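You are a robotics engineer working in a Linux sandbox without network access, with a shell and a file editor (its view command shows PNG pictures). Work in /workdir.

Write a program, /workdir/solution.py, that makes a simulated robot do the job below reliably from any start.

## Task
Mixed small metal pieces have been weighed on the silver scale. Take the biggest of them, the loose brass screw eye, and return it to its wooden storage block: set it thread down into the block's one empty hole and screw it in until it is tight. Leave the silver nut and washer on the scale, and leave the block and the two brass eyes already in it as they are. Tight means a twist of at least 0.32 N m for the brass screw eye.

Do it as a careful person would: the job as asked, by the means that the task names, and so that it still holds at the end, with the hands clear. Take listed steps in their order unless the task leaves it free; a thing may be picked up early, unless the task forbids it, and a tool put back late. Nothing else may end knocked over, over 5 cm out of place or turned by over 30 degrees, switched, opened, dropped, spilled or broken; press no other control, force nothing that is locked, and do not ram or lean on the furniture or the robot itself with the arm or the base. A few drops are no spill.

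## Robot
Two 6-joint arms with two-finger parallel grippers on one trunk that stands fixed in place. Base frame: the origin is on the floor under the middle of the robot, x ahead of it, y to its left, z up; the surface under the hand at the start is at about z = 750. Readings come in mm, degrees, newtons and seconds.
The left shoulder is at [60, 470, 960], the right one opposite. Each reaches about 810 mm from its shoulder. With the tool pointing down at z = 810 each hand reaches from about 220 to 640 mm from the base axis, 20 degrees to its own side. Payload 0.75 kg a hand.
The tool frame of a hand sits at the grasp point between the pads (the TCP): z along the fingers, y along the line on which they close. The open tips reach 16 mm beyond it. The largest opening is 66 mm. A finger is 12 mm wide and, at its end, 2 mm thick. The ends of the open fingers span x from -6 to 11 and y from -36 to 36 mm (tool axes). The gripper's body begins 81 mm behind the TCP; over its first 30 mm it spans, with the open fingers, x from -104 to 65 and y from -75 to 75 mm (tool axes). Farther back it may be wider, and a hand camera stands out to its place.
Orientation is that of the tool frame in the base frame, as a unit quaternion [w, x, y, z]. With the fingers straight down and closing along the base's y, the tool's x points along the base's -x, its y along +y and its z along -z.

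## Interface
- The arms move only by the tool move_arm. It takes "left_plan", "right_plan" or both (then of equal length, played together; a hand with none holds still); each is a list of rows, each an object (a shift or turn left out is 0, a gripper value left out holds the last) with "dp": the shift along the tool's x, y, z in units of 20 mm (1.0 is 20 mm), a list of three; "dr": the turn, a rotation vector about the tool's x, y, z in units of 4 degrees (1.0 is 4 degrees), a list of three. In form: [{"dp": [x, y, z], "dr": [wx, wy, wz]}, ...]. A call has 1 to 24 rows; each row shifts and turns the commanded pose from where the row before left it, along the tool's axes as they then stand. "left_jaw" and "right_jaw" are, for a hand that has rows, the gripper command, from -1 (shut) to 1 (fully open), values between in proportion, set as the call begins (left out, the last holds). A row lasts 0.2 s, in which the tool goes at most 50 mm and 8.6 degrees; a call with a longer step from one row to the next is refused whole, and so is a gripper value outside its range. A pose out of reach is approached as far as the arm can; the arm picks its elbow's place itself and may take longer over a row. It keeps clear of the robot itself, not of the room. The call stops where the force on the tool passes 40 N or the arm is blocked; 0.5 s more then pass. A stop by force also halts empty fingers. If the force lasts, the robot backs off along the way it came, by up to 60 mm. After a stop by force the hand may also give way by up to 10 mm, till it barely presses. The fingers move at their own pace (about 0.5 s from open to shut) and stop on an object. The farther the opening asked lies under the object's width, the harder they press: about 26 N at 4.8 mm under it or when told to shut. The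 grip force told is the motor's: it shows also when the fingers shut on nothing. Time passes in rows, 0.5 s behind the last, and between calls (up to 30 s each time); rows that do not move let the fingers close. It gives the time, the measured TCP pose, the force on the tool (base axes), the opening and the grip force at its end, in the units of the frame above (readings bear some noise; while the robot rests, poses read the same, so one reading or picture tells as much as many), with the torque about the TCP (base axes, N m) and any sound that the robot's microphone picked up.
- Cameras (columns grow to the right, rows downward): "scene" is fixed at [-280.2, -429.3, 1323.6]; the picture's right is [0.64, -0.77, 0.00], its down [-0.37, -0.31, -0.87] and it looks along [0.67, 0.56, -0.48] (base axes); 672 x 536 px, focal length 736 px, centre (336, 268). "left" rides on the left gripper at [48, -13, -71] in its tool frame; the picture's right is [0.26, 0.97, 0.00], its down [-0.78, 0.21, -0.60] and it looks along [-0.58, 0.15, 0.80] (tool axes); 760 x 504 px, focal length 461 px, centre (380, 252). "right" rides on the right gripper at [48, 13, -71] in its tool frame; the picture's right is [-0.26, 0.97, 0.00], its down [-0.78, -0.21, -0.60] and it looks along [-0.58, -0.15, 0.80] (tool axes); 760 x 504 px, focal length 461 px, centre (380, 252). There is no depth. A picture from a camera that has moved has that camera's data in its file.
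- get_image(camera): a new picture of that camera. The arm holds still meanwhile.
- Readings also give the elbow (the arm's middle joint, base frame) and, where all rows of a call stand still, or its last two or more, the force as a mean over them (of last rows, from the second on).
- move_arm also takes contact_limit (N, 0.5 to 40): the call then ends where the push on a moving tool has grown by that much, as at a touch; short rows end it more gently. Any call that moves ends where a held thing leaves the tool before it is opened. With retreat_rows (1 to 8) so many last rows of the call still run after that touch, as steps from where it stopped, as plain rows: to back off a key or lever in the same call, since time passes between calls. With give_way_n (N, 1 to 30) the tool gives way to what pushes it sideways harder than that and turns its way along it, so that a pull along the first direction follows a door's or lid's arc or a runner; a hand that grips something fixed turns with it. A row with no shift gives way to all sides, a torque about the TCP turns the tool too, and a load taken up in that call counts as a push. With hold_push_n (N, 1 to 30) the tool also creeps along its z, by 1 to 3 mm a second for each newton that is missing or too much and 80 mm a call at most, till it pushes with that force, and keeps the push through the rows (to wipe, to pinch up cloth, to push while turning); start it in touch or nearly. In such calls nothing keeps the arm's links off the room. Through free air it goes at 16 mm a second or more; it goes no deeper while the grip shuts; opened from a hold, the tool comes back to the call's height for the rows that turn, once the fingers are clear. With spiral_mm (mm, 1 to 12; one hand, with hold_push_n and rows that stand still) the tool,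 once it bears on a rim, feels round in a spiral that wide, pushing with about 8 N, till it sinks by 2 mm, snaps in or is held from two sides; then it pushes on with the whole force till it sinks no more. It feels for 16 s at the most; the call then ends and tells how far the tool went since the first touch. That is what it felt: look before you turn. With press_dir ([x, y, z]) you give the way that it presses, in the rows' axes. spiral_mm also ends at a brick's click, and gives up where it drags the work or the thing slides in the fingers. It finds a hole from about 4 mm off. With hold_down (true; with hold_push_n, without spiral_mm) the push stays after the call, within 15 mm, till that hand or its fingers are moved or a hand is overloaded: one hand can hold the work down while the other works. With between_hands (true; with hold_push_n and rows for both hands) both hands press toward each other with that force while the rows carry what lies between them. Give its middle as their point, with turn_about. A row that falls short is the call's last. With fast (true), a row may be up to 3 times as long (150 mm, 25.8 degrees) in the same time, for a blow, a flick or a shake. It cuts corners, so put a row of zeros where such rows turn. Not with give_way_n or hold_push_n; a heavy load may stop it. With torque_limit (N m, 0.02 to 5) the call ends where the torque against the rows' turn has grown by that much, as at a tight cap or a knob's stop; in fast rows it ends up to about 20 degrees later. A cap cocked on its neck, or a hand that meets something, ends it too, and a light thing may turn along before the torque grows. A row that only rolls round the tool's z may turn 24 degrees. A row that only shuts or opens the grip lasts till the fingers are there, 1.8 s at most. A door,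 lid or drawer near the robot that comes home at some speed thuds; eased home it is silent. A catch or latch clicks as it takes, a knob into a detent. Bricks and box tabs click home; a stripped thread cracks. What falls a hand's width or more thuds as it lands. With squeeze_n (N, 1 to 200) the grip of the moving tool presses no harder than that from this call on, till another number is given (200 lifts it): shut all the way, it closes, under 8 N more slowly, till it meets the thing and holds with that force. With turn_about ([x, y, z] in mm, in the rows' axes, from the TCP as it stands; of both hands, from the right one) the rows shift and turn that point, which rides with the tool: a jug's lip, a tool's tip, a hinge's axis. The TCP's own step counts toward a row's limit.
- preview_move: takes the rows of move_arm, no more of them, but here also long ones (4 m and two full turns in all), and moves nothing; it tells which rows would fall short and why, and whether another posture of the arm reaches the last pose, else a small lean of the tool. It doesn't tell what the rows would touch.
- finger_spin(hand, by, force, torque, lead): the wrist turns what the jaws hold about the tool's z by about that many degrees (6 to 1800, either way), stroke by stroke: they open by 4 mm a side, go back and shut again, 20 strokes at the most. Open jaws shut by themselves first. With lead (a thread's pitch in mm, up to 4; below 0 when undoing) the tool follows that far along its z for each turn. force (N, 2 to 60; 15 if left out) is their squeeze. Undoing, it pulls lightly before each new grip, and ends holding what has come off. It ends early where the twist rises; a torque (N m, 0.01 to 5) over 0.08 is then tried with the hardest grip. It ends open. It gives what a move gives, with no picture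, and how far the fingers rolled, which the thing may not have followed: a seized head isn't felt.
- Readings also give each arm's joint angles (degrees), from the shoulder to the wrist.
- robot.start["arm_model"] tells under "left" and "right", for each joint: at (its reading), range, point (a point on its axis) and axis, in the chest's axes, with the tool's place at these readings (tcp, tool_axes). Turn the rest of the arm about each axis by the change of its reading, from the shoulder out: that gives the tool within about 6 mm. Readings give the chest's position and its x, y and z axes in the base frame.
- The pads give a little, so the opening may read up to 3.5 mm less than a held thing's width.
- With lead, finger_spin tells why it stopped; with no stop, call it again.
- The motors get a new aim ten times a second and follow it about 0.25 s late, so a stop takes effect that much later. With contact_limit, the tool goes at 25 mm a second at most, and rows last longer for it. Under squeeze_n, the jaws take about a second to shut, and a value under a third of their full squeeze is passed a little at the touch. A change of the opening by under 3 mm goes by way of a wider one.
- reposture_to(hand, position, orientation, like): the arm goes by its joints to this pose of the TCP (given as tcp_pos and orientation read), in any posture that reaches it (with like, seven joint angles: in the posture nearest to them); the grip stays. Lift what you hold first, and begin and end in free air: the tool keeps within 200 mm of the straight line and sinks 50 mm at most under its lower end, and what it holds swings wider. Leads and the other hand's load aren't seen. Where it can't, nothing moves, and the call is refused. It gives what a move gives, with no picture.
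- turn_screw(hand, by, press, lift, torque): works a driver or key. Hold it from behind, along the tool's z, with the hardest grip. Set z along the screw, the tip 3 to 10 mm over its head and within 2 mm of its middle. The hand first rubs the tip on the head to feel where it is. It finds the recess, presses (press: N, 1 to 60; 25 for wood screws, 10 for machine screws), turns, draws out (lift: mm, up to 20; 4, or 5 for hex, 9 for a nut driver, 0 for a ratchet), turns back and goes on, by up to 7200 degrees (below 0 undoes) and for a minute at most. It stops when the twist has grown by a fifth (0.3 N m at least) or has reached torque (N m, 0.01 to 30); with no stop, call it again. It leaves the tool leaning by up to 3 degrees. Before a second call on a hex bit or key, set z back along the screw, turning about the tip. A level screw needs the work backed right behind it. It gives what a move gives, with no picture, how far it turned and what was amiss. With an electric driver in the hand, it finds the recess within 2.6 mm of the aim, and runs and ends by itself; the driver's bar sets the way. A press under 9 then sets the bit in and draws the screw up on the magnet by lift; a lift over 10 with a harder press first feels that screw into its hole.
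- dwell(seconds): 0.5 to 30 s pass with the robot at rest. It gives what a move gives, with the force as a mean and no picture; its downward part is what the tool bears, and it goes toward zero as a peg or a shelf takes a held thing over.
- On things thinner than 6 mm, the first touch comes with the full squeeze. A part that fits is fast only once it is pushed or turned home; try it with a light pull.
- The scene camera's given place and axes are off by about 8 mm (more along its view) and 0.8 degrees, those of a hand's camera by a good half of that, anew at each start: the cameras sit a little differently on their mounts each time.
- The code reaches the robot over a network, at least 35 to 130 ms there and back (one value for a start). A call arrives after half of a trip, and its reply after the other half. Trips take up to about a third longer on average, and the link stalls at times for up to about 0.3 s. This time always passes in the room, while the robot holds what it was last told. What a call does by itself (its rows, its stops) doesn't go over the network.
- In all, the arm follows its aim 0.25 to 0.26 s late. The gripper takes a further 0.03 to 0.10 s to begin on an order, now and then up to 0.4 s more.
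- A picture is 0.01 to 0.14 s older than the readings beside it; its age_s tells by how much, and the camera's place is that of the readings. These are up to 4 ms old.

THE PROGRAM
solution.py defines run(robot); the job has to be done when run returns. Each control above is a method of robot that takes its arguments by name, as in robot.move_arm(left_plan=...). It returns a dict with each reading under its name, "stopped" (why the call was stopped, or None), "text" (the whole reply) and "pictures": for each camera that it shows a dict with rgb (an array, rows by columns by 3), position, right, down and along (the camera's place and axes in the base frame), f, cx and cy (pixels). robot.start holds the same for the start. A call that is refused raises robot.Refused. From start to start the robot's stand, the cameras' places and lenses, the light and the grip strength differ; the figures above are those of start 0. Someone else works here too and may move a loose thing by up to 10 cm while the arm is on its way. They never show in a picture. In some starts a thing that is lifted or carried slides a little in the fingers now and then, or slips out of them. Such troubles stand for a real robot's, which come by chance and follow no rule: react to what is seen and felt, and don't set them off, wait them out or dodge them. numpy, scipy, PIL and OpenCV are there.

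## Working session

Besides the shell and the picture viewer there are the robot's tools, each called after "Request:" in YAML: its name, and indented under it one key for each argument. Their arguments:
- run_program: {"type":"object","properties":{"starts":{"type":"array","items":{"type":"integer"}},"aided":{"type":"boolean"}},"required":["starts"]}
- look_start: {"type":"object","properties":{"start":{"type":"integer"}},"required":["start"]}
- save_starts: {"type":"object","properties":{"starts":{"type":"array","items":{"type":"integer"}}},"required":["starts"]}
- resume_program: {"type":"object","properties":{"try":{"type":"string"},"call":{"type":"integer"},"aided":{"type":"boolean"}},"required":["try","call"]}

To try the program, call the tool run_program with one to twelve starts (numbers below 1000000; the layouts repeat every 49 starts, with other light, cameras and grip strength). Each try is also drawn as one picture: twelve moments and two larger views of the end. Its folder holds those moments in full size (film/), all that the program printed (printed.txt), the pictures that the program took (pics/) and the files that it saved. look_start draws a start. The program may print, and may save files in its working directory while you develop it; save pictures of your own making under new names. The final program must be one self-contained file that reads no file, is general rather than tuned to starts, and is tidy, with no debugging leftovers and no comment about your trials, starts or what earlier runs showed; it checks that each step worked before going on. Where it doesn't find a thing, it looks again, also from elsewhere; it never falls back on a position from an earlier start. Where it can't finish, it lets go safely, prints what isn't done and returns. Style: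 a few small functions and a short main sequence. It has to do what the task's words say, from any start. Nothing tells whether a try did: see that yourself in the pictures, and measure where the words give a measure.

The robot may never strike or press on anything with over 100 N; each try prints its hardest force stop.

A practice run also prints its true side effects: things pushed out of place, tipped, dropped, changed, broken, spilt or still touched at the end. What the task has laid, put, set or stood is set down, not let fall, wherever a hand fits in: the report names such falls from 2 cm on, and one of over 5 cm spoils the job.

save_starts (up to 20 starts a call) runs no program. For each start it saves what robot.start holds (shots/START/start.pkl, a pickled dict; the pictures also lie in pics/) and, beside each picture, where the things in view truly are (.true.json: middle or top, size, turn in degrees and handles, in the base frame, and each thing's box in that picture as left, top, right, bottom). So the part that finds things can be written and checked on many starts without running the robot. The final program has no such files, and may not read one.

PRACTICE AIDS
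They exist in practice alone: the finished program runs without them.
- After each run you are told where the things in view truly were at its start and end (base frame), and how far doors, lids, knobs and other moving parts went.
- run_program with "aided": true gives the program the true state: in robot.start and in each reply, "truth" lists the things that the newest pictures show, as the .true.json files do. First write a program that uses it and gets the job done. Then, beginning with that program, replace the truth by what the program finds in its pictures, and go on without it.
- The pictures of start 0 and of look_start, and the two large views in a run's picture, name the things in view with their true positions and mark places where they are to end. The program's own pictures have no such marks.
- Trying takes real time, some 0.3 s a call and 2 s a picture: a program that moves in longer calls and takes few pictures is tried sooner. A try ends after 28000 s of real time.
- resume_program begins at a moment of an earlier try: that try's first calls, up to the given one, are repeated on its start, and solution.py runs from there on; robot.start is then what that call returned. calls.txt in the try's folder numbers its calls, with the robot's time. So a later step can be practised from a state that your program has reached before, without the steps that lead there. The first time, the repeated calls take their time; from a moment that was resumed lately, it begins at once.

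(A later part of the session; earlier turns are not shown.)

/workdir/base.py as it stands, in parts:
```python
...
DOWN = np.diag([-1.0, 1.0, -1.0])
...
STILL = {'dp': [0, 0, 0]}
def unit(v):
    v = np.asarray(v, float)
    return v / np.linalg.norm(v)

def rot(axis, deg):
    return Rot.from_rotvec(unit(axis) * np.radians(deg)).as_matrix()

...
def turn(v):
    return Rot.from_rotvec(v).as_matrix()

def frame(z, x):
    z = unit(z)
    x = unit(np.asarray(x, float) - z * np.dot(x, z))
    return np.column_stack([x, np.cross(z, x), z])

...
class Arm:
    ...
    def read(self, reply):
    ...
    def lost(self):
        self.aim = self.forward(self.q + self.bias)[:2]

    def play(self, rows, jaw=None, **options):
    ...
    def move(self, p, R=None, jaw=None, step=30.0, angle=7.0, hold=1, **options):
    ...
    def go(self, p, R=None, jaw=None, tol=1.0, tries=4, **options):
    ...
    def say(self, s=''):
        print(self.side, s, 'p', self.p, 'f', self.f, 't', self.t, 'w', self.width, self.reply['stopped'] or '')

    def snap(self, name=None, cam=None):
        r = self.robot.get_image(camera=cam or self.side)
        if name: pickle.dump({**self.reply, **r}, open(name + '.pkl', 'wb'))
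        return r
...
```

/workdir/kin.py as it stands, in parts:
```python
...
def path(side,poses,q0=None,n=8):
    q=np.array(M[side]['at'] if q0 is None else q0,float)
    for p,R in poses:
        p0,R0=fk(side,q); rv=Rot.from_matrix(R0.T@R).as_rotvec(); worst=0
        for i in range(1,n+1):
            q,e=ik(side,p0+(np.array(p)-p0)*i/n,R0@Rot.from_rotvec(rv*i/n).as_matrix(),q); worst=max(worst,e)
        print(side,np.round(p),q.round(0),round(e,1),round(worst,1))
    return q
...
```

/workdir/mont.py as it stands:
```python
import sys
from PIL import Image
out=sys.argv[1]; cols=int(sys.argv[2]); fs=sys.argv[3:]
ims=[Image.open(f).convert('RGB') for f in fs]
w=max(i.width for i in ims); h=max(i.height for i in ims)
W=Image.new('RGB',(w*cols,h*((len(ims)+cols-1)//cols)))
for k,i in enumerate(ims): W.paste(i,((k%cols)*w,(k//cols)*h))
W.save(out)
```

View /workdir/v/m.png

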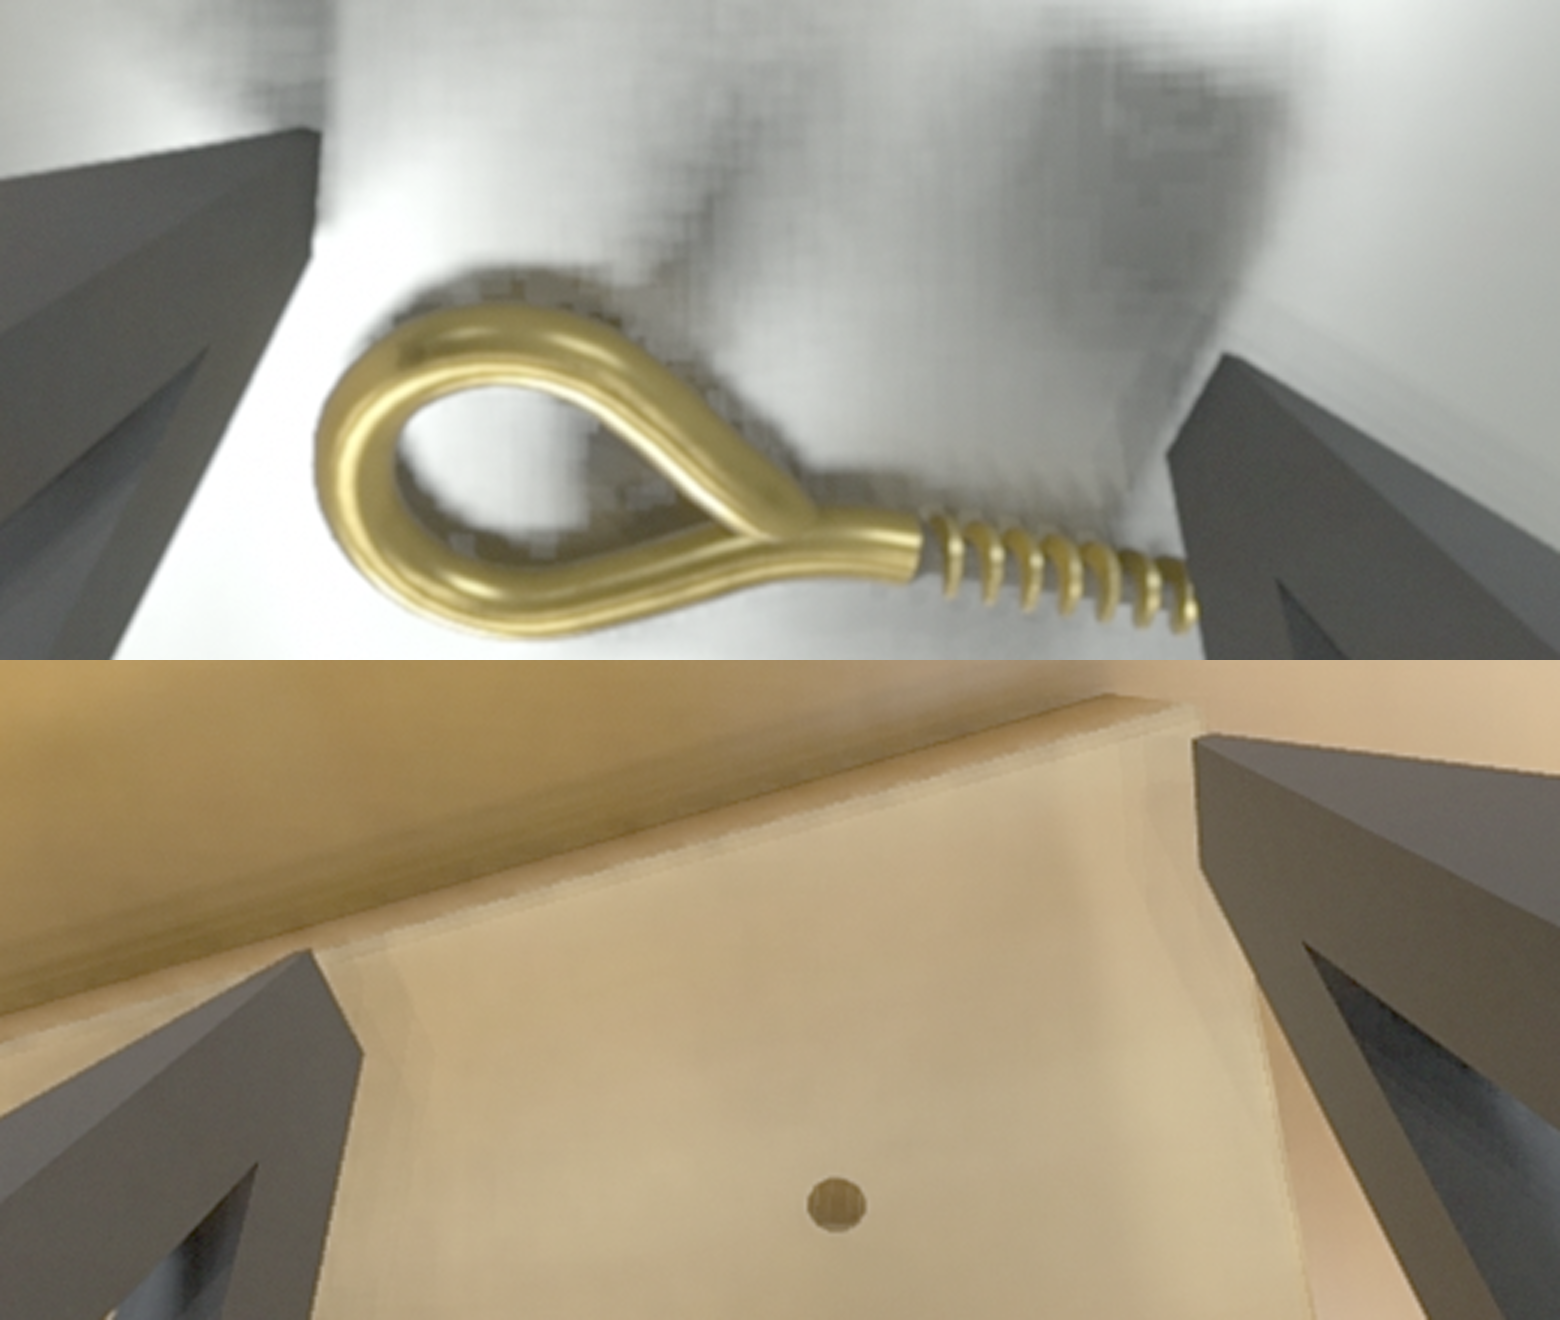

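```bash
cd /workdir; cat > fing.py <<'E'
import pickle,numpy as np,cv2
from scipy.optimize import least_squares
from scipy.spatial.transform import Rotation as Rot
from scipy.ndimage import map_coordinates, gaussian_filter1d
np.set_printoptions(linewidth=200,suppress=True,precision=2)
# 2D outlines for the left camera (start 0), right camera is mirrored
O=[np.array([[130,161],[231,142.3],[237,144.5],[234.5,185],[168,320]]),np.array([[650,284],[539,217.5],[538,218],[519.5,251.5],[532,320]])]
def lines(im,side):
    g=im.astype('f4').max(2)
    if side=='right': g=g[:,::-1].copy()
    out=[]
    for k,o in enumerate(O):
        sg=1 if k==0 else -1
        segs=[(o[0],o[1]),(o[2],o[3]),(o[3],o[4])]
        P=[];N=[]
        for a,b in segs:
            t=np.linspace(.12,.88,20)[:,None]; d=(b-a)/np.linalg.norm(b-a); P.append(a+(b-a)*t); N.append(np.tile(sg*np.array([d[1],-d[0]]),(20,1)))
        P=np.vstack(P);N=np.vstack(N)
        L=np.log(cv2.GaussianBlur(g,(0,0),1.5)+10)
        sh=np.stack(np.meshgrid(np.arange(-60,61,1),np.arange(-60,61,1)),-1).reshape(-1,1,2)
        def at(Q): Q=np.round(Q).astype(int); return L[Q[...,1],Q[...,0]]
        sc=np.clip(at(P+4*N+sh)-at(P-4*N+sh),-1,.8).mean(1); P=P+sh[sc.argmax()]
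        s=np.arange(-7,7.01,.25); Q=P[:,None]+N[:,None]*s[None,:,None]
        pr=gaussian_filter1d(map_coordinates(g,[Q[...,1],Q[...,0]],order=1),4,axis=1,order=1)
        E=P+N*s[pr.argmax(1)][:,None]
        if side=='right': E[:,0]=759-E[:,0]
        out.append(E.reshape(3,20,2)+.5)
    return np.array(out)
data=[]
for s in range(60):
    d=pickle.load(open(f'shots/{s}/start.pkl','rb'))
    for side in ('left','right'):
        E=lines(d['pictures'][side]['rgb'],side)
        if side=='right': E[...,0]=760-E[...,0]
        data.append((E,d[side+'_gripper_width']))
pickle.dump(data,open('fing.pkl','wb'))
al=np.array([-.5765,.1532,.8026]); al/=np.linalg.norm(al); rt=np.array([.2568,.9665,0]); rt-=al*(rt@al); rt/=np.linalg.norm(rt); RC=np.c_[rt,np.cross(al,rt),al]; C0=np.array([48.4,-12.9,-70.8])
def res(m,c,E):
    R=Rot.from_rotvec(np.radians(c[3:])).as_matrix()@RC; C=C0+c[:3]; out=[]
    segs=[(np.r_[m[0],m[1],16],np.r_[m[2],m[3],-10]),(np.r_[5,m[4],m[5]],np.r_[-5,m[6],m[7]]),(np.r_[m[8],m[9],16],np.r_[m[10],m[11],-20])]
    for k,sg in enumerate((-1,1)):
        for j,(a,b) in enumerate(segs):
            n=np.cross((a*[1,sg,1]-C)@R,(b*[1,sg,1]-C)@R); n/=np.hypot(*n[:2])
            out.append((E[k,j]-[380,252])@n[:2]+461.3*n[2])
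    return np.concatenate(out)
m=np.array([5,34.3,12,45,33,16,33,16,-5,33,-10,33.]); cs=np.zeros((120,6))
W=np.r_[[1/3]*3,[1/.3]*3]
for it in range(8):
    for i,(E,w) in enumerate(data):
        cs[i]=least_squares(lambda c:np.r_[res(m,c,E)/3,c*W*.5],cs[i],loss='soft_l1',f_scale=.3).x
    cs-=cs.mean(0)
    m=least_squares(lambda m:np.concatenate([res(m,c,E) for c,(E,w) in zip(cs,data)]),m,loss='soft_l1').x
    r=np.array([np.median(np.abs(res(m,c,E))) for c,(E,w) in zip(cs,data)])
    print(m,cs.std(0),np.median(r),r.max())
print(cs[:12]); print(np.abs(cs).max(0))
E
python3 fing.py
```

```text
[  8.56  36.51  14.14  46.74  33.51  17.47  33.11  16.98  -2.39  33.74 -13.12  36.4 ] [3.08 2.54 4.17 0.87 1.16 0.75] 0.6220995907245452 2.771465320188014
[  8.62  36.47  13.94  47.13  33.48  17.39  33.21  16.96  -2.01  33.56 -14.74  37.05] [3.14 3.33 4.19 0.8  1.03 0.68] 0.12797316615180065 1.8011147156587555
[  8.64  36.4   13.89  47.28  33.47  17.36  33.22  16.96  -1.93  33.53 -15.03  37.16] [3.18 3.42 4.16 0.8  0.99 0.67] 0.11031023412206409 1.6456498546184122
[  8.64  36.38  13.88  47.32  33.47  17.36  33.23  16.96  -1.92  33.52 -15.08  37.18] [3.19 3.43 4.16 0.79 0.99 0.67] 0.10907028427698506 1.6349489045260839
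[  8.64  36.38  13.87  47.34  33.47  17.36  33.23  16.96  -1.92  33.52 -15.09  37.18] [3.2  3.43 4.16 0.79 0.99 0.67] 0.10855088295395277 1.6280743351956204
[  8.64  36.38  13.87  47.34  33.47  17.36  33.23  16.96  -1.92  33.52 -15.09  37.18] [3.2  3.43 4.16 0.79 0.99 0.67] 0.10848676454090977 1.6266891501865217
[  8.64  36.38  13.87  47.34  33.47  17.36  33.23  16.96  -1.92  33.52 -15.09  37.18] [3.2  3.43 4.16 0.79 0.99 0.67] 0.10849149587997076 1.6261998285242214
[  8.64  36.38  13.87  47.34  33.47  17.36  33.23  16.96  -1.91  33.52 -15.09  37.18] [3.2  3.43 4.16 0.79 0.99 0.67] 0.108499934349922 1.6260258458192425
[[  4.73  -2.68  -0.4    0.     0.13  -0.26]
 [  2.97  -1.11  -5.19  -0.59   0.18   0.13]
 [  1.73  -0.45  -0.7   -0.13   0.71   0.22]
 [  1.98  -2.63  -3.94   0.21   0.35  -0.33]
 [  1.98  -1.6  -12.47  -0.15   0.23  -0.01]
 [ -2.84   2.79   0.58  -0.3    0.1   -0.03]
 [ -5.31  -0.76  -2.05   0.17  -0.06  -0.19]
 [  4.64  -2.56   0.67  -0.28   0.17  -0.18]
 [  0.92   0.35   3.89  -0.01  -0.04   0.47]
 [  0.15   0.39   3.32  -0.06   0.2   -0.44]
 [ -3.59  -3.54   6.17   0.06   0.09  -0.03]
 [ -3.21  -1.47   9.33  -0.22  -1.25  -1.67]]
[ 8.42 14.68 12.47  5.12  6.63  4.42]
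```

```bash
cd /workdir; cat >> fing.py <<'E'
r=np.array([np.percentile(np.abs(res(m,c,E)),90) for c,(E,w) in zip(cs,data)])
good=r<.8
print(good.sum(), np.sort(r)[::6]); print(cs[good].mean(0),cs[good].std(0),np.abs(cs[good]).max(0))
G=[d for d,g in zip(data,good) if g]; cg=cs[good]
for it in range(6):
    for i,(E,w) in enumerate(G):
        cg[i]=least_squares(lambda c:np.r_[res(m,c,E)/3,c*W*.15],cg[i],loss='soft_l1',f_scale=.3).x
    cg-=cg.mean(0)
    m=least_squares(lambda m:np.concatenate([res(m,c,E) for c,(E,w) in zip(cg,G)]),m,loss='soft_l1').x
print(m,cg.std(0),np.abs(cg).max(0)); print(np.corrcoef(cg.T))
print([w for E,w in data][:20])
E
python3 fing.py | tail -11
```

```text
[ 8.42 14.68 12.47  5.12  6.63  4.42]
111 [0.19 0.21 0.22 0.22 0.23 0.24 0.25 0.25 0.26 0.27 0.28 0.29 0.3  0.32 0.34 0.35 0.37 0.45 0.64 2.1 ]
[ 0.06 -0.35 -0.26 -0.13  0.19 -0.09] [3.18 2.85 3.97 0.17 0.17 0.24] [ 8.42  6.35 12.47  0.59  0.71  0.75]
[  8.31  36.43  13.75  47.01  33.31  17.1   33.1   16.76  -2.    33.35 -14.99  36.94] [3.08 2.81 3.97 0.26 0.31 0.26] [ 8.3   6.4  12.15  0.65  1.3   0.75]
[[ 1.   -0.26 -0.46 -0.07  0.39 -0.22]
 [-0.26  1.    0.24 -0.07 -0.14 -0.11]
 [-0.46  0.24  1.    0.06 -0.16 -0.07]
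 [-0.07 -0.07  0.06  1.   -0.15 -0.12]
 [ 0.39 -0.14 -0.16 -0.15  1.   -0.11]
 [-0.22 -0.11 -0.07 -0.12 -0.11  1.  ]]
[66.1, 66.0, 65.8, 65.9, 66.3, 66.0, 66.1, 65.8, 66.0, 65.9, 65.8, 66.3, 66.0, 65.8, 65.8, 65.9, 65.8, 65.9, 66.1, 66.1]
```

```bash
cd /workdir; cat > vis.py <<'E'
from scipy.ndimage import map_coordinates, gaussian_filter1d

# Outline of an open finger near its end (tool frame, mm): back edge, end edge, far edge.
FINGER_EDGES = np.array([[[8.31, 36.43, 16.0], [13.75, 47.01, -10.0]][::-1],
                         [[7.3, 33.36, 17.18], [-2.0, 33.16, 16.86]],
                         [[-2.0, 33.35, 16.0], [-14.99, 36.94, -20.0]]])
WIRE, RING, NECK, TIP = 3.0, 13.0, 33.0, 69.0

def sample(image, uv):
    return map_coordinates(image, [uv[..., 1] - 0.5, uv[..., 0] - 0.5], order=1, mode='nearest')

class View:
    def __init__(self, picture, p, R):
        self.rgb, self.f, self.centre = picture['rgb'], picture['f'], np.array([picture['cx'], picture['cy']])
        self.p, self.R = p, R
    def project(self, points):
        c = (np.asarray(points, float) - self.p) @ self.R
        return self.centre + self.f * c[..., :2] / np.maximum(c[..., 2:], 1.0)
    def ray(self, uv):
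        return unit(self.R @ np.r_[(np.asarray(uv) - self.centre) / self.f, 1.0])
    def on_plane(self, uv, point, normal=(0, 0, 1)):
        ray = self.ray(uv)
        return self.p + ray * np.dot(np.asarray(point) - self.p, normal) / np.dot(ray, normal)

def given_axes(picture):
    return Rot.from_matrix(np.column_stack([picture[k] for k in ('right', 'down', 'along')])).as_matrix()

def fit_mount(picture, p0, R0):
    """Camera pose in the tool frame, from the outline of the open fingers."""
    value = picture['rgb'].max(2).astype(np.float32)
    level = np.log(cv2.GaussianBlur(value, (0, 0), 1.5) + 10)
    shifts = np.stack(np.meshgrid(*[np.arange(-70, 71, 2)] * 2), -1).reshape(-1, 1, 2)
    view, found = View(picture, p0, R0), []
    for sign in (-1, 1):
        edges = FINGER_EDGES * [1, sign, 1]
        ends = view.project(edges)
        t = np.linspace(0.15, 0.85, 14)[:, None, None]
        uv = (ends[:, 0] + (ends[:, 1] - ends[:, 0]) * t).reshape(-1, 2)
        normal = np.tile([unit((b - a)[::-1] * [-sign, sign]) for a, b in ends], (14, 1))
        score = np.clip(sample(level, uv + 4 * normal + shifts) - sample(level, uv - 4 * normal + shifts), -1, 0.8).mean(1)
        uv = uv + shifts[score.argmax()]
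        s = np.arange(-8, 8.1, 0.25)
        slope = gaussian_filter1d(sample(value, uv[:, None] + normal[:, None] * s[:, None]), 4, axis=1, order=1)
        found.append((np.tile(edges, (14, 1, 1)), uv + normal * s[slope.argmax(1)][:, None]))
    edges, uv = (np.concatenate(a) for a in zip(*found))
    def misses(x):
        a, b = View(picture, p0 + x[:3], turn(np.radians(x[3:])) @ R0).project(edges).transpose(1, 0, 2)
        along = (b - a) / np.linalg.norm(b - a, axis=1)[:, None]
        return np.r_[(uv - a)[:, 0] * along[:, 1] - (uv - a)[:, 1] * along[:, 0], x[:3] / 6, x[3:] / 0.4]
    fit = least_squares(misses, np.zeros(6), loss='soft_l1', f_scale=0.7)
    return p0 + fit.x[:3], turn(np.radians(fit.x[3:])) @ R0, np.percentile(np.abs(fit.fun[:-6]), 85)

def eye_line():
    """Points and tangents of the eye's wire: x across the ring, y through it, z from its middle to the tip."""
    a = np.radians(np.linspace(55, 305, 26))
    arc = RING * np.column_stack([np.sin(a), 0 * a, np.cos(a)])
    points, tangents = [arc], [np.column_stack([np.cos(a), 0 * a, -np.sin(a)])]
    for end in (arc[0], arc[-1]):
        way = unit([0, 0, RING / np.cos(a[0])] - end)
        points.append(end + np.outer([2.5, 5, 7.5], way)); tangents.append(np.tile(way, (3, 1)))
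    z = np.arange(28.0, TIP - 5, 2.0)
    points.append(np.outer(z, [0, 0, 1])); tangents.append(np.tile([0, 0, 1.0], (len(z), 1)))
    return np.vstack(points), np.vstack(tangents)

def brass(rgb):
    c = cv2.GaussianBlur(rgb.astype(np.float32), (0, 0), 0.8)
    s = (c[..., 0] + c[..., 1] - 2 * c[..., 2]) / (c.sum(2) + 40)
    return np.clip((s - 0.1) / 0.22, 0, 1)

def eye_template(deg, upto=TIP):
    t = np.zeros((400, 400), np.float32)
    a = np.radians(np.linspace(55, 305, 40))
    line = np.vstack([[upto - 4, 0], [22.7, 0], RING * np.column_stack([np.cos(a), np.sin(a)]), [22.7, 0]]) - [(upto - 16) / 2, 0]
    line = line @ rot([0, 0, 1], deg)[:2, :2].T
    cv2.polylines(t, [np.round(line * 4 + 199.5).astype(np.int32)], False, 1.0, 24)
    near = cv2.dilate(t, cv2.getStructuringElement(cv2.MORPH_ELLIPSE, (41, 41))) - t
    t = cv2.resize(t / t.sum() - near / near.sum(), (100, 100), interpolation=cv2.INTER_AREA) * 16
    return t

def search_eye(view, feature, p, R, reach, angles, upto=TIP):
    """Best match of the eye in the plane through p that R's x and z span; returns pose and score."""
    g = np.arange(-reach - 50, reach + 50) + 0.5
    uv = view.project(p + g[None, :, None] * R[:, 2] + g[:, None, None] * R[:, 0]).astype(np.float32) - 0.5
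    flat = cv2.remap(feature, uv[..., 0], uv[..., 1], cv2.INTER_LINEAR)
    best = (-1,)
    for deg in angles:
        _, score, _, at = cv2.minMaxLoc(cv2.matchTemplate(flat, eye_template(deg, upto), cv2.TM_CCORR))
        best = max(best, (score, deg, at))
    score, deg, at = best
    Re = R @ rot([0, 1, 0], deg)
    return p + (at[0] - reach) * R[:, 2] + (at[1] - reach) * R[:, 0] - Re[:, 2] * (upto - 16) / 2, Re, score

def wire_points(view, feature, p, R, span):
    points, tangents = eye_line()
    world = p + points @ R.T
    uv = view.project(world)
    along = view.project(world + 0.1 * tangents @ R.T) - uv
    normal = along[:, ::-1] * [1, -1] / np.linalg.norm(along, axis=1)[:, None]
    scale = view.f / ((world - view.p) @ view.R[:, 2])
    s = np.arange(-span - 5, span + 5.01, 0.1)
    profile = sample(feature, uv[:, None] + (normal * scale[:, None])[:, None] * s[:, None])
    k = np.arange(-5, 5.01, 0.1)
    kernel = np.where(np.abs(k) <= WIRE, 1 / 61, -1 / 40)
    score = np.array([np.correlate(row, kernel) for row in profile])
    offset = s[50:-50][score.argmax(1)]
    return uv + normal * (scale * offset)[:, None], normal, np.clip(score.max(1) - 0.25, 0, 0.5) * 2

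def fit_eye(views, p, R, sigma_p=(10, 10, 10), sigma_deg=(4, 10, 4), upto=TIP):
    """Refines the eye's pose; sigmas are along and about the eye's own axes."""
    points = eye_line()[0]
    x = np.zeros(6)
    pose = lambda x: (p + R @ x[:3], R @ turn(np.radians(x[3:])))
    for span in (4, 2.5, 1.5, 1.5):
        seen = [(view, *wire_points(view, feature, *pose(x), span)) for view, feature in views]
        def misses(x):
            pe, Re = pose(x)
            return np.concatenate([((v.project(pe + points @ Re.T) - uv) * n).sum(1) * w * (points[:, 2] < upto) for v, uv, n, w in seen]
                                  + [x / np.r_[sigma_p, sigma_deg] * 2])
        fit = least_squares(misses, x, loss='soft_l1')
        x = fit.x
    return (*pose(x), np.mean([(w * (np.abs(m) < 2))[points[:, 2] < upto].mean() for (v, uv, n, w), m in zip(seen, fit.fun[:-6].reshape(len(seen), -1))]))

def draw(view, p, R, name):
    im = view.rgb.copy()
    for u in view.project(p + np.vstack([eye_line()[0], [0, 0, TIP]]) @ R.T): cv2.circle(im, tuple(np.round((u - .5) * 16).astype(int).tolist()), 20, (255, 0, 255), -1, cv2.LINE_AA, 4)
    cv2.imwrite(name + '.png', im[..., ::-1])

def look(arm, name=None):
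    picture = arm.snap(name)['pictures'][arm.side]
    if not hasattr(arm, 'mount'):
        p, R, miss = fit_mount(picture, arm.R.T @ (picture['position'] - arm.p), arm.R.T @ given_axes(picture))
        print('mount', arm.side, p, miss); arm.mount = p, R
    return View(picture, arm.p + arm.R @ arm.mount[0], arm.R @ arm.mount[1])
E
cat > t1.py <<'E'
exec(open('base.py').read()); exec(open('vis.py').read())
def load(f,side,mount=None):
    r=pickle.load(open(f,'rb')); pic=r['pictures'][side]; w,x,y,z=r[side+'_orientation']; R=Rot.from_quat([x,y,z,w]).as_matrix(); p=np.array(r[side+'_tcp_pos'])
    if mount is None:
        mount=fit_mount(pic,R.T@(pic['position']-p),R.T@given_axes(pic))
    return View(pic,p+R@mount[0],R@mount[1]),mount,p,R,r
if __name__=='__main__':
  for nm in ['a1','a2','a3']:
    t=time.time(); v,m,*_=load(f'runs/006_start0/{nm}.pkl','left'); print(m[0],m[2],time.time()-t)
    F=brass(v.rgb); p,R,s=search_eye(v,F,np.array([330,180,771.]),frame([1,0,0],[0,1,0]),100,range(0,360,8)); print(p,R[:,2],s,time.time()-t)
    p,R,s=fit_eye([(v,F)],p,R); print(p,p+R[:,2]*26.5,R[:,2],R[:,1],s,time.time()-t); draw(v,p,R,'v/'+nm)
  for nm in ['a4','a5','a6']:
    v,m,*_=load(f'runs/006_start0/{nm}.pkl','right'); print(m[0],m[2])
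E
python3 t1.py; python3 mont.py v/m.png 2 v/a2.png v/a3.png
```

```text
[ 52.92 -15.31 -70.91] 0.24006029925818134 0.08687210083007812
[328.08 174.52 771.  ] [0.03 1.   0.  ] 0.6212083697319031 0.8607573509216309
[328.6  174.61 766.8 ] [327.87 201.1  766.82] [-0.03  1.    0.  ] [ 0. -0.  1.] 0.7947955029255498 0.8943514823913574
[ 52.88 -15.47 -70.79] 0.30596143800144454 0.08756613731384277
[328.08 171.52 771.  ] [0.03 1.   0.  ] 0.6570816040039062 0.8126347064971924
[330.23 170.97 766.59] [329.57 197.45 767.45] [-0.02  1.    0.03] [ 0.01 -0.03  1.  ] 0.8497778272762578 0.842536211013794
[ 52.99 -15.18 -70.86] 0.38429834510423444 0.07818365097045898
[330.77 167.65 771.  ] [-0.1   0.99  0.  ] 0.6236534118652344 0.8147592544555664
[330.93 167.85 769.29] [330.   194.34 769.57] [-0.04  1.    0.01] [ 0.03 -0.01  1.  ] 0.7859261682158398 0.8455343246459961
[ 51.08  13.84 -75.71] 0.1494884443505893
[ 51.25  13.89 -75.55] 0.19371528973591323
[ 51.15  13.81 -75.71] 0.15732656303715042
```

View /workdir/v/m.png

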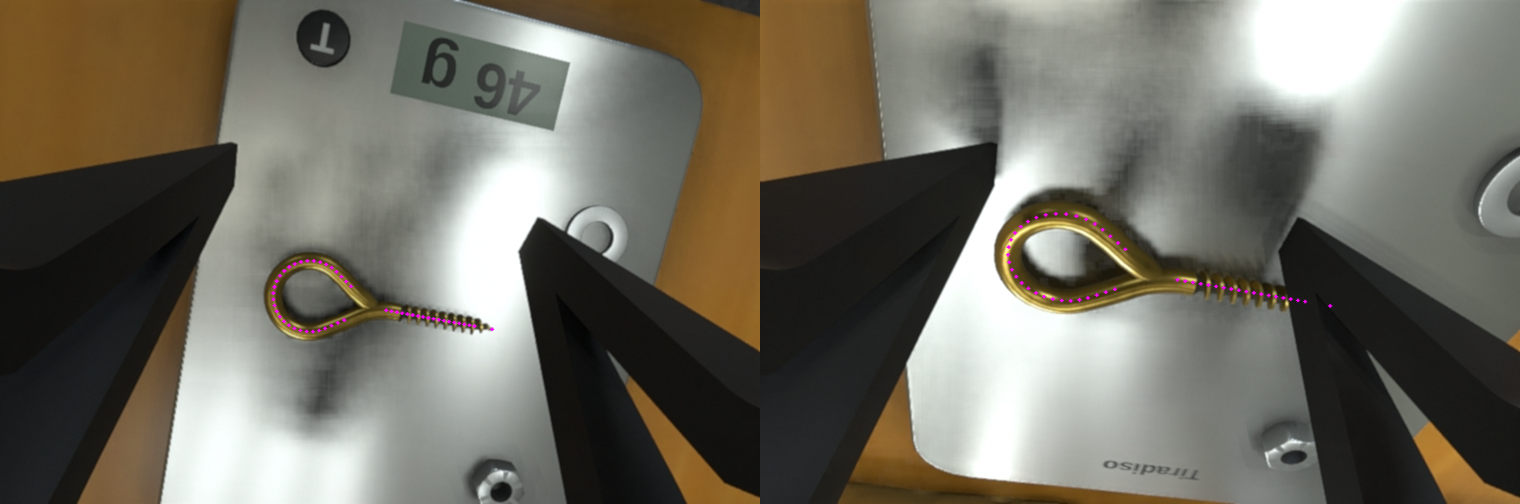

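```bash
cd /workdir; python3 - <<'E'
import sys; sys.path.insert(0,'/workdir')
from kin import *
a=np.array([0,1,-1])/2**.5; n=np.array([0,1,1])/2**.5
for y in (170,70):
    q=path('left',[([330,y+30,785],frame([0,0,-1],[0,-1,0])),([330,y+30,850],frame(-n,-a)),([330,y+130,950],frame(-n,-a))])
    q=path('right',[([330,y-50,900],frame(a,n)),([330,y,850],frame(a,[-1,0,0]))])
E
cat > exp5.py <<'E'
def run(robot):
    L, Rr = Arm(robot, 'left'), Arm(robot, 'right')
    L.go([330, 150, 950], DOWN @ rot([0,1,0], 30), tries=1)
    v=look(L,'b1'); F=brass(v.rgb)
    p,R,s=search_eye(v,F,np.array([330,150,771.]),frame([1,0,0],[0,1,0]),100,range(0,360,8))
    p,R,s=fit_eye([(v,F)],p,R); print(p,R[:,2],s)
    for h in (45,22):
        G=frame([0,0,-1],-R[:,2]); g=p+R[:,2]*34-G[:,0]*2.5+[0,0,14]
        L.go(g+[0,0,h],G,tol=2)
        v=look(L,f'b2_{h}'); F=brass(v.rgb)
        p,R,s=search_eye(v,F,p,R,15,range(-8,9,4)); p,R,s=fit_eye([(v,F)],p,R); print(p,R[:,2],R[:,1],s); draw(v,p,R,f'b2_{h}')
    G=frame([0,0,-1],-R[:,2]); g=p+R[:,2]*34-G[:,0]*2.5+[0,0,14]
    L.go(g+[0,0,8],G,jaw=-0.4); L.snap('b3')
    L.move(g-[0,0,6],G,step=1.5,contact_limit=6); L.say(f'touch {g}'); print(L.reply['text'])
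    L.snap('b4')
    L.play([STILL]*3,jaw=-1); L.say('closed'); L.snap('b5')
    L.go(L.p+[0,0,40],G,tol=3); print(L.snap('b6')['truth'])
    a=unit([0,1,-1]); n=unit([0,1,1])
    H=np.array([330,170,850.]); LR=frame(-n,-a)
    L.go(H+a*34-LR[:,0]*2.5+n*14,LR); r=L.snap('b7'); print([t for t in r['truth'] if 'brass' in t['name']])
    Rr.read(L.reply)
    Rr.go(H-a*120+[0,0,30],frame(a,n),tries=1); look(Rr,'b8')
    Rr.go(H-a*45,frame(a,n)); look(Rr,'b9')
    Rr.go(H-a*45,frame(a,[-1,0,0])); look(Rr,'b10'); look(L,'b11'); L.snap('b12','scene')
E
cat base.py vis.py exp5.py > solution.py
```

```text
left [330 200 785] [ 45.  25.   0. 113.   0.  42. 135.] 0.0 0.0
left [330 200 850] [ 25.  14.   0. 132.  77.  41.  52.] 0.0 0.0
left [330 300 950] [  6.  -6.   0. 132.  53.  62.  67.] 0.0 0.0
right [330 120 900] [ 59.  41.   0.  69.  39.  35. 123.] 0.0 0.0
right [330 170 850] [62. 55.  0. 52. 35. 36. 40.] 0.0 0.0
left [330 100 785] [ 54.  35.   0.  93.   0.  52. 144.] 0.0 0.0
left [330 100 850] [ 40.  20.   0. 119.  79.  33.  63.] 0.0 0.0
left [330 200 950] [ 25.  -1.   0. 126.  57.  49.  78.] 0.0 0.0
right [330  20 900] [ 52.  27.   0.  96.  56.  32. 100.] 0.0 0.0
right [330  70 850] [56. 38.  0. 86. 57. 28. 11.] 0.0 0.0
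```

Request:
run_program:
  starts: [0]
  aided: true

```text
start 0: the program ran to its end; ended at 38 s after 34 calls; force stops 0; side effects: none; picture: runs/010_start0/film.png
truly, at the start (base frame, mm): test block middle [310.0, -130.0, 772.0], turned -90.0 degrees; brass screw eye middle [310.0, -190.0, 804.0], turned -90.0 degrees; brass screw eye middle [310.0, -130.0, 804.0], turned -90.0 degrees; brass screw eye middle [330.0, 191.0, 771.0], turned -95.0 degrees; parts scale tare button middle [244.0, 155.0, 769.0], slid to -0.0 (shut 0.0, open 2.0); parts scale middle [330.0, 210.0, 759.0], turned -90.0 degrees; nut middle [390.0, 250.0, 772.0], turned -90.0 degrees; washer middle [290.0, 265.0, 769.0], turned -90.0 degrees; spring clamp middle [647.0, 40.0, 796.0], turned 60.0 degrees; screw eye middle [646.0, -67.0, 793.0], turned -75.0 degrees; clamp lever middle [662.0, 33.0, 796.0], turned to -0.0 degrees (shut 0.0, open 27.0); clamp lever middle [709.0, -82.0, 796.0], turned to -0.0 degrees (shut 0.0, open 27.0); spring clamp middle [708.0, -66.0, 796.0], turned 1.0 degrees
truly, at the end (base frame, mm): test block middle [310.0, -130.0, 772.0], turned -90.0 degrees; brass screw eye middle [330.0, 191.0, 771.0], turned -95.0 degrees; parts scale middle [330.0, 210.0, 759.0], turned -90.0 degrees; nut middle [390.0, 250.0, 772.0], turned -90.0 degrees; washer middle [290.0, 265.0, 769.0], turned -90.0 degrees; parts scale tare button middle [244.0, 155.0, 769.0], slid to -0.0 (shut 0.0, open 2.0); brass screw eye middle [310.0, -130.0, 804.0], turned -90.0 degrees; clamp tray middle [512.0, 410.0, 766.0], turned -90.0 degrees; brass screw eye middle [310.0, -190.0, 804.0], turned -90.0 degrees; spring clamp middle [647.0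, 40.0, 796.0], turned 60.0 degrees; clamp lever middle [662.0, 33.0, 796.0], turned to -0.0 degrees (shut 0.0, open 27.0); screw eye middle [646.0, -67.0, 793.0], turned -75.0 degrees; foam pad middle [685.0, 8.0, 770.0]; eye tray middle [512.0, 565.0, 766.0], turned -90.0 degrees; screw eye middle [725.0, 43.0, 793.0], turned -109.0 degrees; spring clamp middle [708.0, -66.0, 796.0], turned 1.0 degrees
truly, parts that move: parts scale tare button slides from 0 (shut) to 2 (open) mm: -0 at the start, -0 to -0 on the way, -0 at the end; clamp lever turns from 0 (shut) to 27 (open) degrees: -0 at the start, -0 to -0 on the way, -0 at the end; clamp lever turns from 0 (shut) to 27 (open) degrees: -0 at the start, -0 to -0 on the way, -0 at the end; clamp lever turns from 0 (shut) to 27 (open) degrees: -0 at the start, -0 to -0 on the way, -0 at the end
w eye', 'centre': [310.0, -130.0, 804.0], 'size': [9.0, 36.0, 85.0], 'yaw': -90.0, 'tilt': 0, 'foot_top_z': [762.0, 846.0]}, {'name': 'clamp tray', 'centre': [512.0, 410.0, 766.0], 'size': [140.0, 100.0, 32.0], 'yaw': -90.0, 'tilt': 0, 'foot_top_z': [750.0, 782.0]}, {'name': 'spring clamp', 'centre': [647.0, 40.0, 796.0], 'size': [51.0, 17.0, 12.0], 'yaw': 60.0, 'tilt': 0, 'foot_top_z': [790.0, 802.0]}, {'name': 'clamp lever', 'centre': [662.0, 33.0, 796.0], 'handles': [[659.0, 13.0, 796.0]], 'moves': 'turns', 'axis': [0.0, 0.0, -1.0], 'pivot': [657.0, 39.0, 796.0], 'now': -0.0, 'shut_open': [0.0, 27.0]}, {'name': 'screw eye', 'centre': [646.0, -67.0, 793.0], 'size': [85.0, 36.0, 9.0], 'yaw': -75.0, 'tilt': 0, 'foot_top_z': [789.0, 798.0]}, {'name': 'foam pad', 'centre': [685.0, 8.0, 770.0], 'corners': [[884.0, -247.0, 770.0], [880.0, 264.0, 771.0], [486.0, 262.0, 771.0], [488.0, -249.0, 771.0]], 'top_z': 790.0}, {'name':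 'screw eye', 'centre': [725.0, 43.0, 793.0], 'size': [85.0, 36.0, 9.0], 'yaw': -109.0, 'tilt': 0, 'foot_top_z': [789.0, 798.0]}, {'name': 'clamp lever', 'centre': [709.0, -82.0, 796.0], 'handles': [[690.0, -90.0, 796.0]], 'moves': 'turns', 'axis': [0.0, 0.0, -1.0], 'pivot': [712.0, -74.0, 796.0], 'now': -0.0, 'shut_open': [0.0, 27.0]}, {'name': 'spring clamp', 'centre': [708.0, -66.0, 796.0], 'size': [51.0, 17.0, 12.0], 'yaw': 1.0, 'tilt': 0, 'foot_top_z': [790.0, 802.0]}]
left go [330.   205.71 834.09] n=2 err [-0.5   0.49  0.41] [ 0.03  0.19 -0.17] p [329.5 206.2 834.5] f [-3.   0.  -9.7] t [ 0.16 -0.16  0.27] w 0.2 
[{'name': 'brass screw eye', 'centre': [330.0, 191.0, 771.0], 'size': [9.0, 36.0, 85.0], 'yaw': -95.0, 'tilt': 90, 'foot_top_z': [767.0, 776.0]}, {'name': 'brass screw eye', 'centre': [310.0, -190.0, 804.0], 'size': [9.0, 36.0, 85.0], 'yaw': -90.0, 'tilt': 0, 'foot_top_z': [762.0, 846.0]}, {'name': 'brass screw eye', 'centre': [310.0, -130.0, 804.0], 'size': [9.0, 36.0, 85.0], 'yaw': -90.0, 'tilt': 0, 'foot_top_z': [762.0, 846.0]}]
right go [330.    85.15 964.85] n=1 err [ 0.6   1.25 -4.65] [-0.39 -0.47  0.07] p [330.6  86.4 960.2] f [-3.1 -5.2  3.3] t [-0.31  0.09  0.27] w 66.0 
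mount right [ 50.59  12.12 -75.93] 4.4368406940054665
right go [330.   138.18 881.82] n=4 err [ 0.7   0.12 -2.22] [-0.1   0.09 -0.22] p [330.7 138.3 879.6] f [ 0.2  1.1 -8.2] t [0.02 0.05 0.  ] w 66.0 
right go [330.   138.18 881.82] n=4 err [0.6  0.02 1.08] [ 0.18  0.04 -0.11] p [330.6 138.2 882.9] f [ 6.6  9.5 -1.3] t [-0.2   0.24  0.22] w 66.0
```

```bash
cd /workdir; cut -c1-250 runs/010_start0/printed.txt | grep -v '^right_\|^chest\|elbow' | head -30; cat > pk.py <<'E'
import sys,pickle,cv2,numpy as np,os
d=sys.argv[1]; cols=int(sys.argv[2]); sc=float(os.environ.get('SC',1)); ims=[]
for n in sys.argv[3:]:
    if os.path.exists(f'{d}/{n}.png'): im=cv2.imread(f'{d}/{n}.png')
    else: im=list(pickle.load(open(f'{d}/{n}.pkl','rb'))['pictures'].values())[0]['rgb'][...,::-1]
    c=np.zeros((536,760,3),'u1'); c[:im.shape[0],:im.shape[1]]=im[:536,:760]; cv2.putText(c,n,(5,25),0,.8,(0,255,0),2); ims.append(c[:506])
while len(ims)%cols: ims.append(ims[0]*0)
W=np.vstack([np.hstack(ims[i:i+cols]) for i in range(0,len(ims),cols)])
cv2.imwrite('v/m.png',cv2.resize(W,None,fx=sc,fy=sc,interpolation=cv2.INTER_AREA))
E
SC=.7 python3 pk.py runs/010_start0 3 b2_45 b2_22 b3 b4 b5 b6 b8 b9 b12
```

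```text
left go [330 150 950] n=1 err [ 1.9 -1.4 -1.6] [-0.02  0.02  0.36] p [331.9 148.6 948.4] f [ 2.5 -3.1  4.9] t [-0.09 -0.33  0.1 ] w 66.1 
mount left [ 52.94 -15.45 -70.79] 0.27023812141704656
[327.85 174.95 767.68] [-0.03  1.    0.  ] 0.7271515612914418
left go [326.88 211.44 826.74] n=3 err [ 0.12 -0.74  1.16] [-0.16 -0.33  0.08] p [327.  210.7 827.9] f [-7.9  7.3  2.9] t [-0.09 -0.11 -0.07] w 66.1 
[338.6  158.97 829.3 ] [0.01 0.87 0.49] [-0.77 -0.31  0.56] 0.20050057887752376
left go [338.92 191.13 881.92] n=2 err [0.78 0.57 0.48] [ 0.16 -0.    0.24] p [339.7 191.7 882.4] f [-11.5   9.8  -1.1] t [-0.13 -0.21  0.  ] w 66.1 
[346.19 142.75 873.83] [0.16 0.58 0.79] [-0.8  -0.39  0.45] 0.1756874206710271
left go [352.41 165.03 922.85] n=1 err [-0.71  0.17 -0.45] [-0.09 -0.07  0.17] p [351.7 165.2 922.4] f [-11.4  12.7  -3.7] t [-0.14 -0.31  0.  ] w 20.1 
left touch [352.41 165.03 914.85] p [350.8 166.1 922.1] f [-5.3  5.8 -1.7] t [-0.24 -0.2  -0.01] w 20.1 stopped in row 4 (left hand): the force on the tool changed by as much as was asked; the commanded pose now lies on the row's line, as far along a
time: 14.9
left_tcp_pos: [350.8, 166.1, 922.1]
left_orientation: [0.0, -0.604, 0.797, 0.003]
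left_wrist_force: [-5.3, 5.8, -1.7]
left_wrist_torque: [-0.24, -0.2, -0.01]
left_gripper_width: 20.1
left_grasp_force: 0.0
left_joint angles: [46.3, 16.5, 0.0, 94.8, 0.0, 69.0, 120.5]
left joints allow a turn about the tool's z of: [290.0, -50.0]
stopped in row 4 (left hand): the force on the tool changed by as much as was asked; the commanded pose now lies on the row's line, as far along as the tool got
left closed p [349.5 167.5 922.2] f [-8.1  8.4 -3.5] t [-0.21 -0.22  0.01] w 0.2 
left go [349.5 167.5 962.2] n=1 err [-0.7  0.8 -2.4] [0.66 0.65 0.08] p [348.8 168.3 959.8] f [-2.   1.6 -9.7] t [-0.18 -0.29  0.02] w 0.2 
[{'name': 'test block', 'centre': [310.0, -130.0, 772.0], 'size': [200.0, 70.0, 45.0], 'yaw': -90.0, 'tilt': 0, 'foot_top_z': [750.0, 795.0]}, {'name': 'brass screw eye', 'centre': [330.0, 191.0, 771.0], 'size': [9.0, 36.0, 85.0], 'yaw': -95.0, 'tilt
left go [330.   205.71 834.09] n=2 err [-0.5   0.49  0.41] [ 0.03  0.19 -0.17] p [329.5 206.2 834.5] f [-3.   0.  -9.7] t [ 0.16 -0.16  0.27] w 0.2 
[{'name': 'brass screw eye', 'centre': [330.0, 191.0, 771.0], 'size': [9.0, 36.0, 85.0], 'yaw': -95.0, 'tilt': 90, 'foot_top_z': [767.0, 776.0]}, {'name': 'brass screw eye', 'centre': [310.0, -190.0, 804.0], 'size': [9.0, 36.0, 85.0], 'yaw': -90.0, '
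right go [330.    85.15 964.85] n=1 err [ 0.6   1.25 -4.65] [-0.39 -0.47  0.07] p [330.6  86.4 960.2] f [-3.1 -5.2  3.3] t [-0.31  0.09  0.27] w 66.0 
mount right [ 50.59  12.12 -75.93] 4.4368406940054665
right go [330.   138.18 881.82] n=4 err [ 0.7   0.12 -2.22] [-0.1   0.09 -0.22] p [330.7 138.3 879.6] f [ 0.2  1.1 -8.2] t [0.02 0.05 0.  ] w 66.0 
right go [330.   138.18 881.82] n=4 err [0.6  0.02 1.08] [ 0.18  0.04 -0.11] p [330.6 138.2 882.9] f [ 6.6  9.5 -1.3] t [-0.2   0.24  0.22] w 66.0 
```

View /workdir/v/m.png

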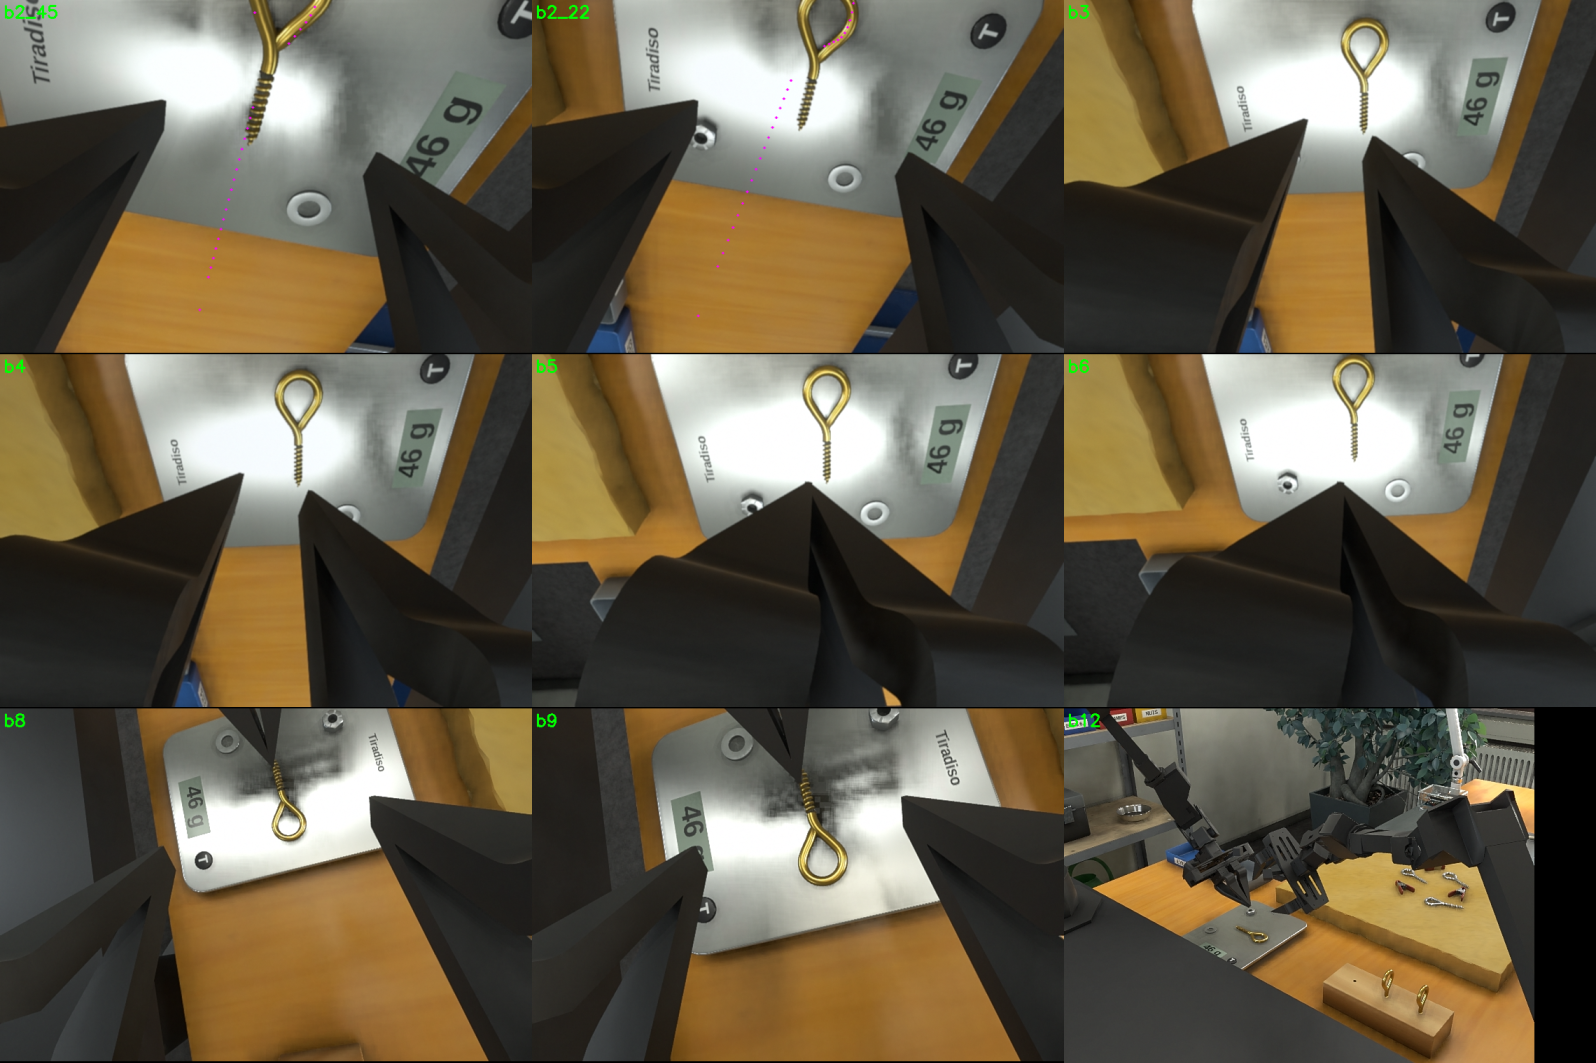

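```bash
cd /workdir; sed -i "s/order=1, mode='nearest')/order=1, mode='constant')/" vis.py; cat > exp5.py <<'E'
def tr(r): print([(t['centre'],t['yaw'],t['tilt']) for t in r['truth'] if 'brass' in t['name'] or 'block' in t['name']])
def run(robot):
    L, Rr = Arm(robot, 'left'), Arm(robot, 'right')
    Rr.go([310, -130, 950], DOWN @ rot([0,1,0], 25), tries=1); look(Rr,'b0')
    L.read(Rr.reply)
    L.go([330, 150, 950], DOWN @ rot([0,1,0], 30), tries=1)
    v=look(L,'b1'); F=brass(v.rgb)
    p,R,s=search_eye(v,F,np.array([330,150,771.]),frame([1,0,0],[0,1,0]),100,range(0,360,8))
    p,R,s=fit_eye([(v,F)],p,R); print(p,R[:,2],s)
    for h,b in ((45,45),(20,20)):
        G=frame([0,0,-1],-R[:,2]); g=p+R[:,2]*34-G[:,0]*2.5+[0,0,14]
        L.go(g+[0,0,h]+G[:,0]*b,G,tol=2)
        v=look(L,f'b2_{h}'); F=brass(v.rgb)
        p,R,s=search_eye(v,F,p,R,15,range(-8,9,4)); p,R,s=fit_eye([(v,F)],p,R); print(p,R[:,2],R[:,1],s); draw(v,p,R,f'b2_{h}')
    G=frame([0,0,-1],-R[:,2]); g=p+R[:,2]*34-G[:,0]*2.5+[0,0,14]
    L.go(g+[0,0,12],G,jaw=-0.4); L.snap('b3')
    L.move(g+[0,0,1],G,step=4); L.say(f'near {g}')
    L.play([STILL]*8,hold_push_n=3); L.say('touch'); print(L.reply['text'].split('\n')[-1]); L.lost()
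    L.snap('b4')
    L.play([STILL]*3,jaw=-1); L.say('closed'); L.snap('b5')
    L.go(L.p+[0,0,40],G,tol=3); tr(L.snap('b6'))
    a=unit([0,1,-1]); n=unit([0,1,1])
    H=np.array([330,170,850.]); LR=frame(-n,-a)
    L.go(H+a*34-LR[:,0]*2.5+n*14,LR); tr(L.snap('b7'))
    Rr.read(L.reply)
    Rr.go(H-a*120+[0,0,30],frame(a,n),tries=1); look(Rr,'b8')
    Rr.go(H-a*45,frame(a,n)); look(Rr,'b9')
    Rr.go(H-a*45,frame(a,[-1,0,0])); look(Rr,'b10'); look(L,'b11'); L.snap('b12','scene')
E
cat base.py vis.py exp5.py > solution.py
```

```text
(no output)
```

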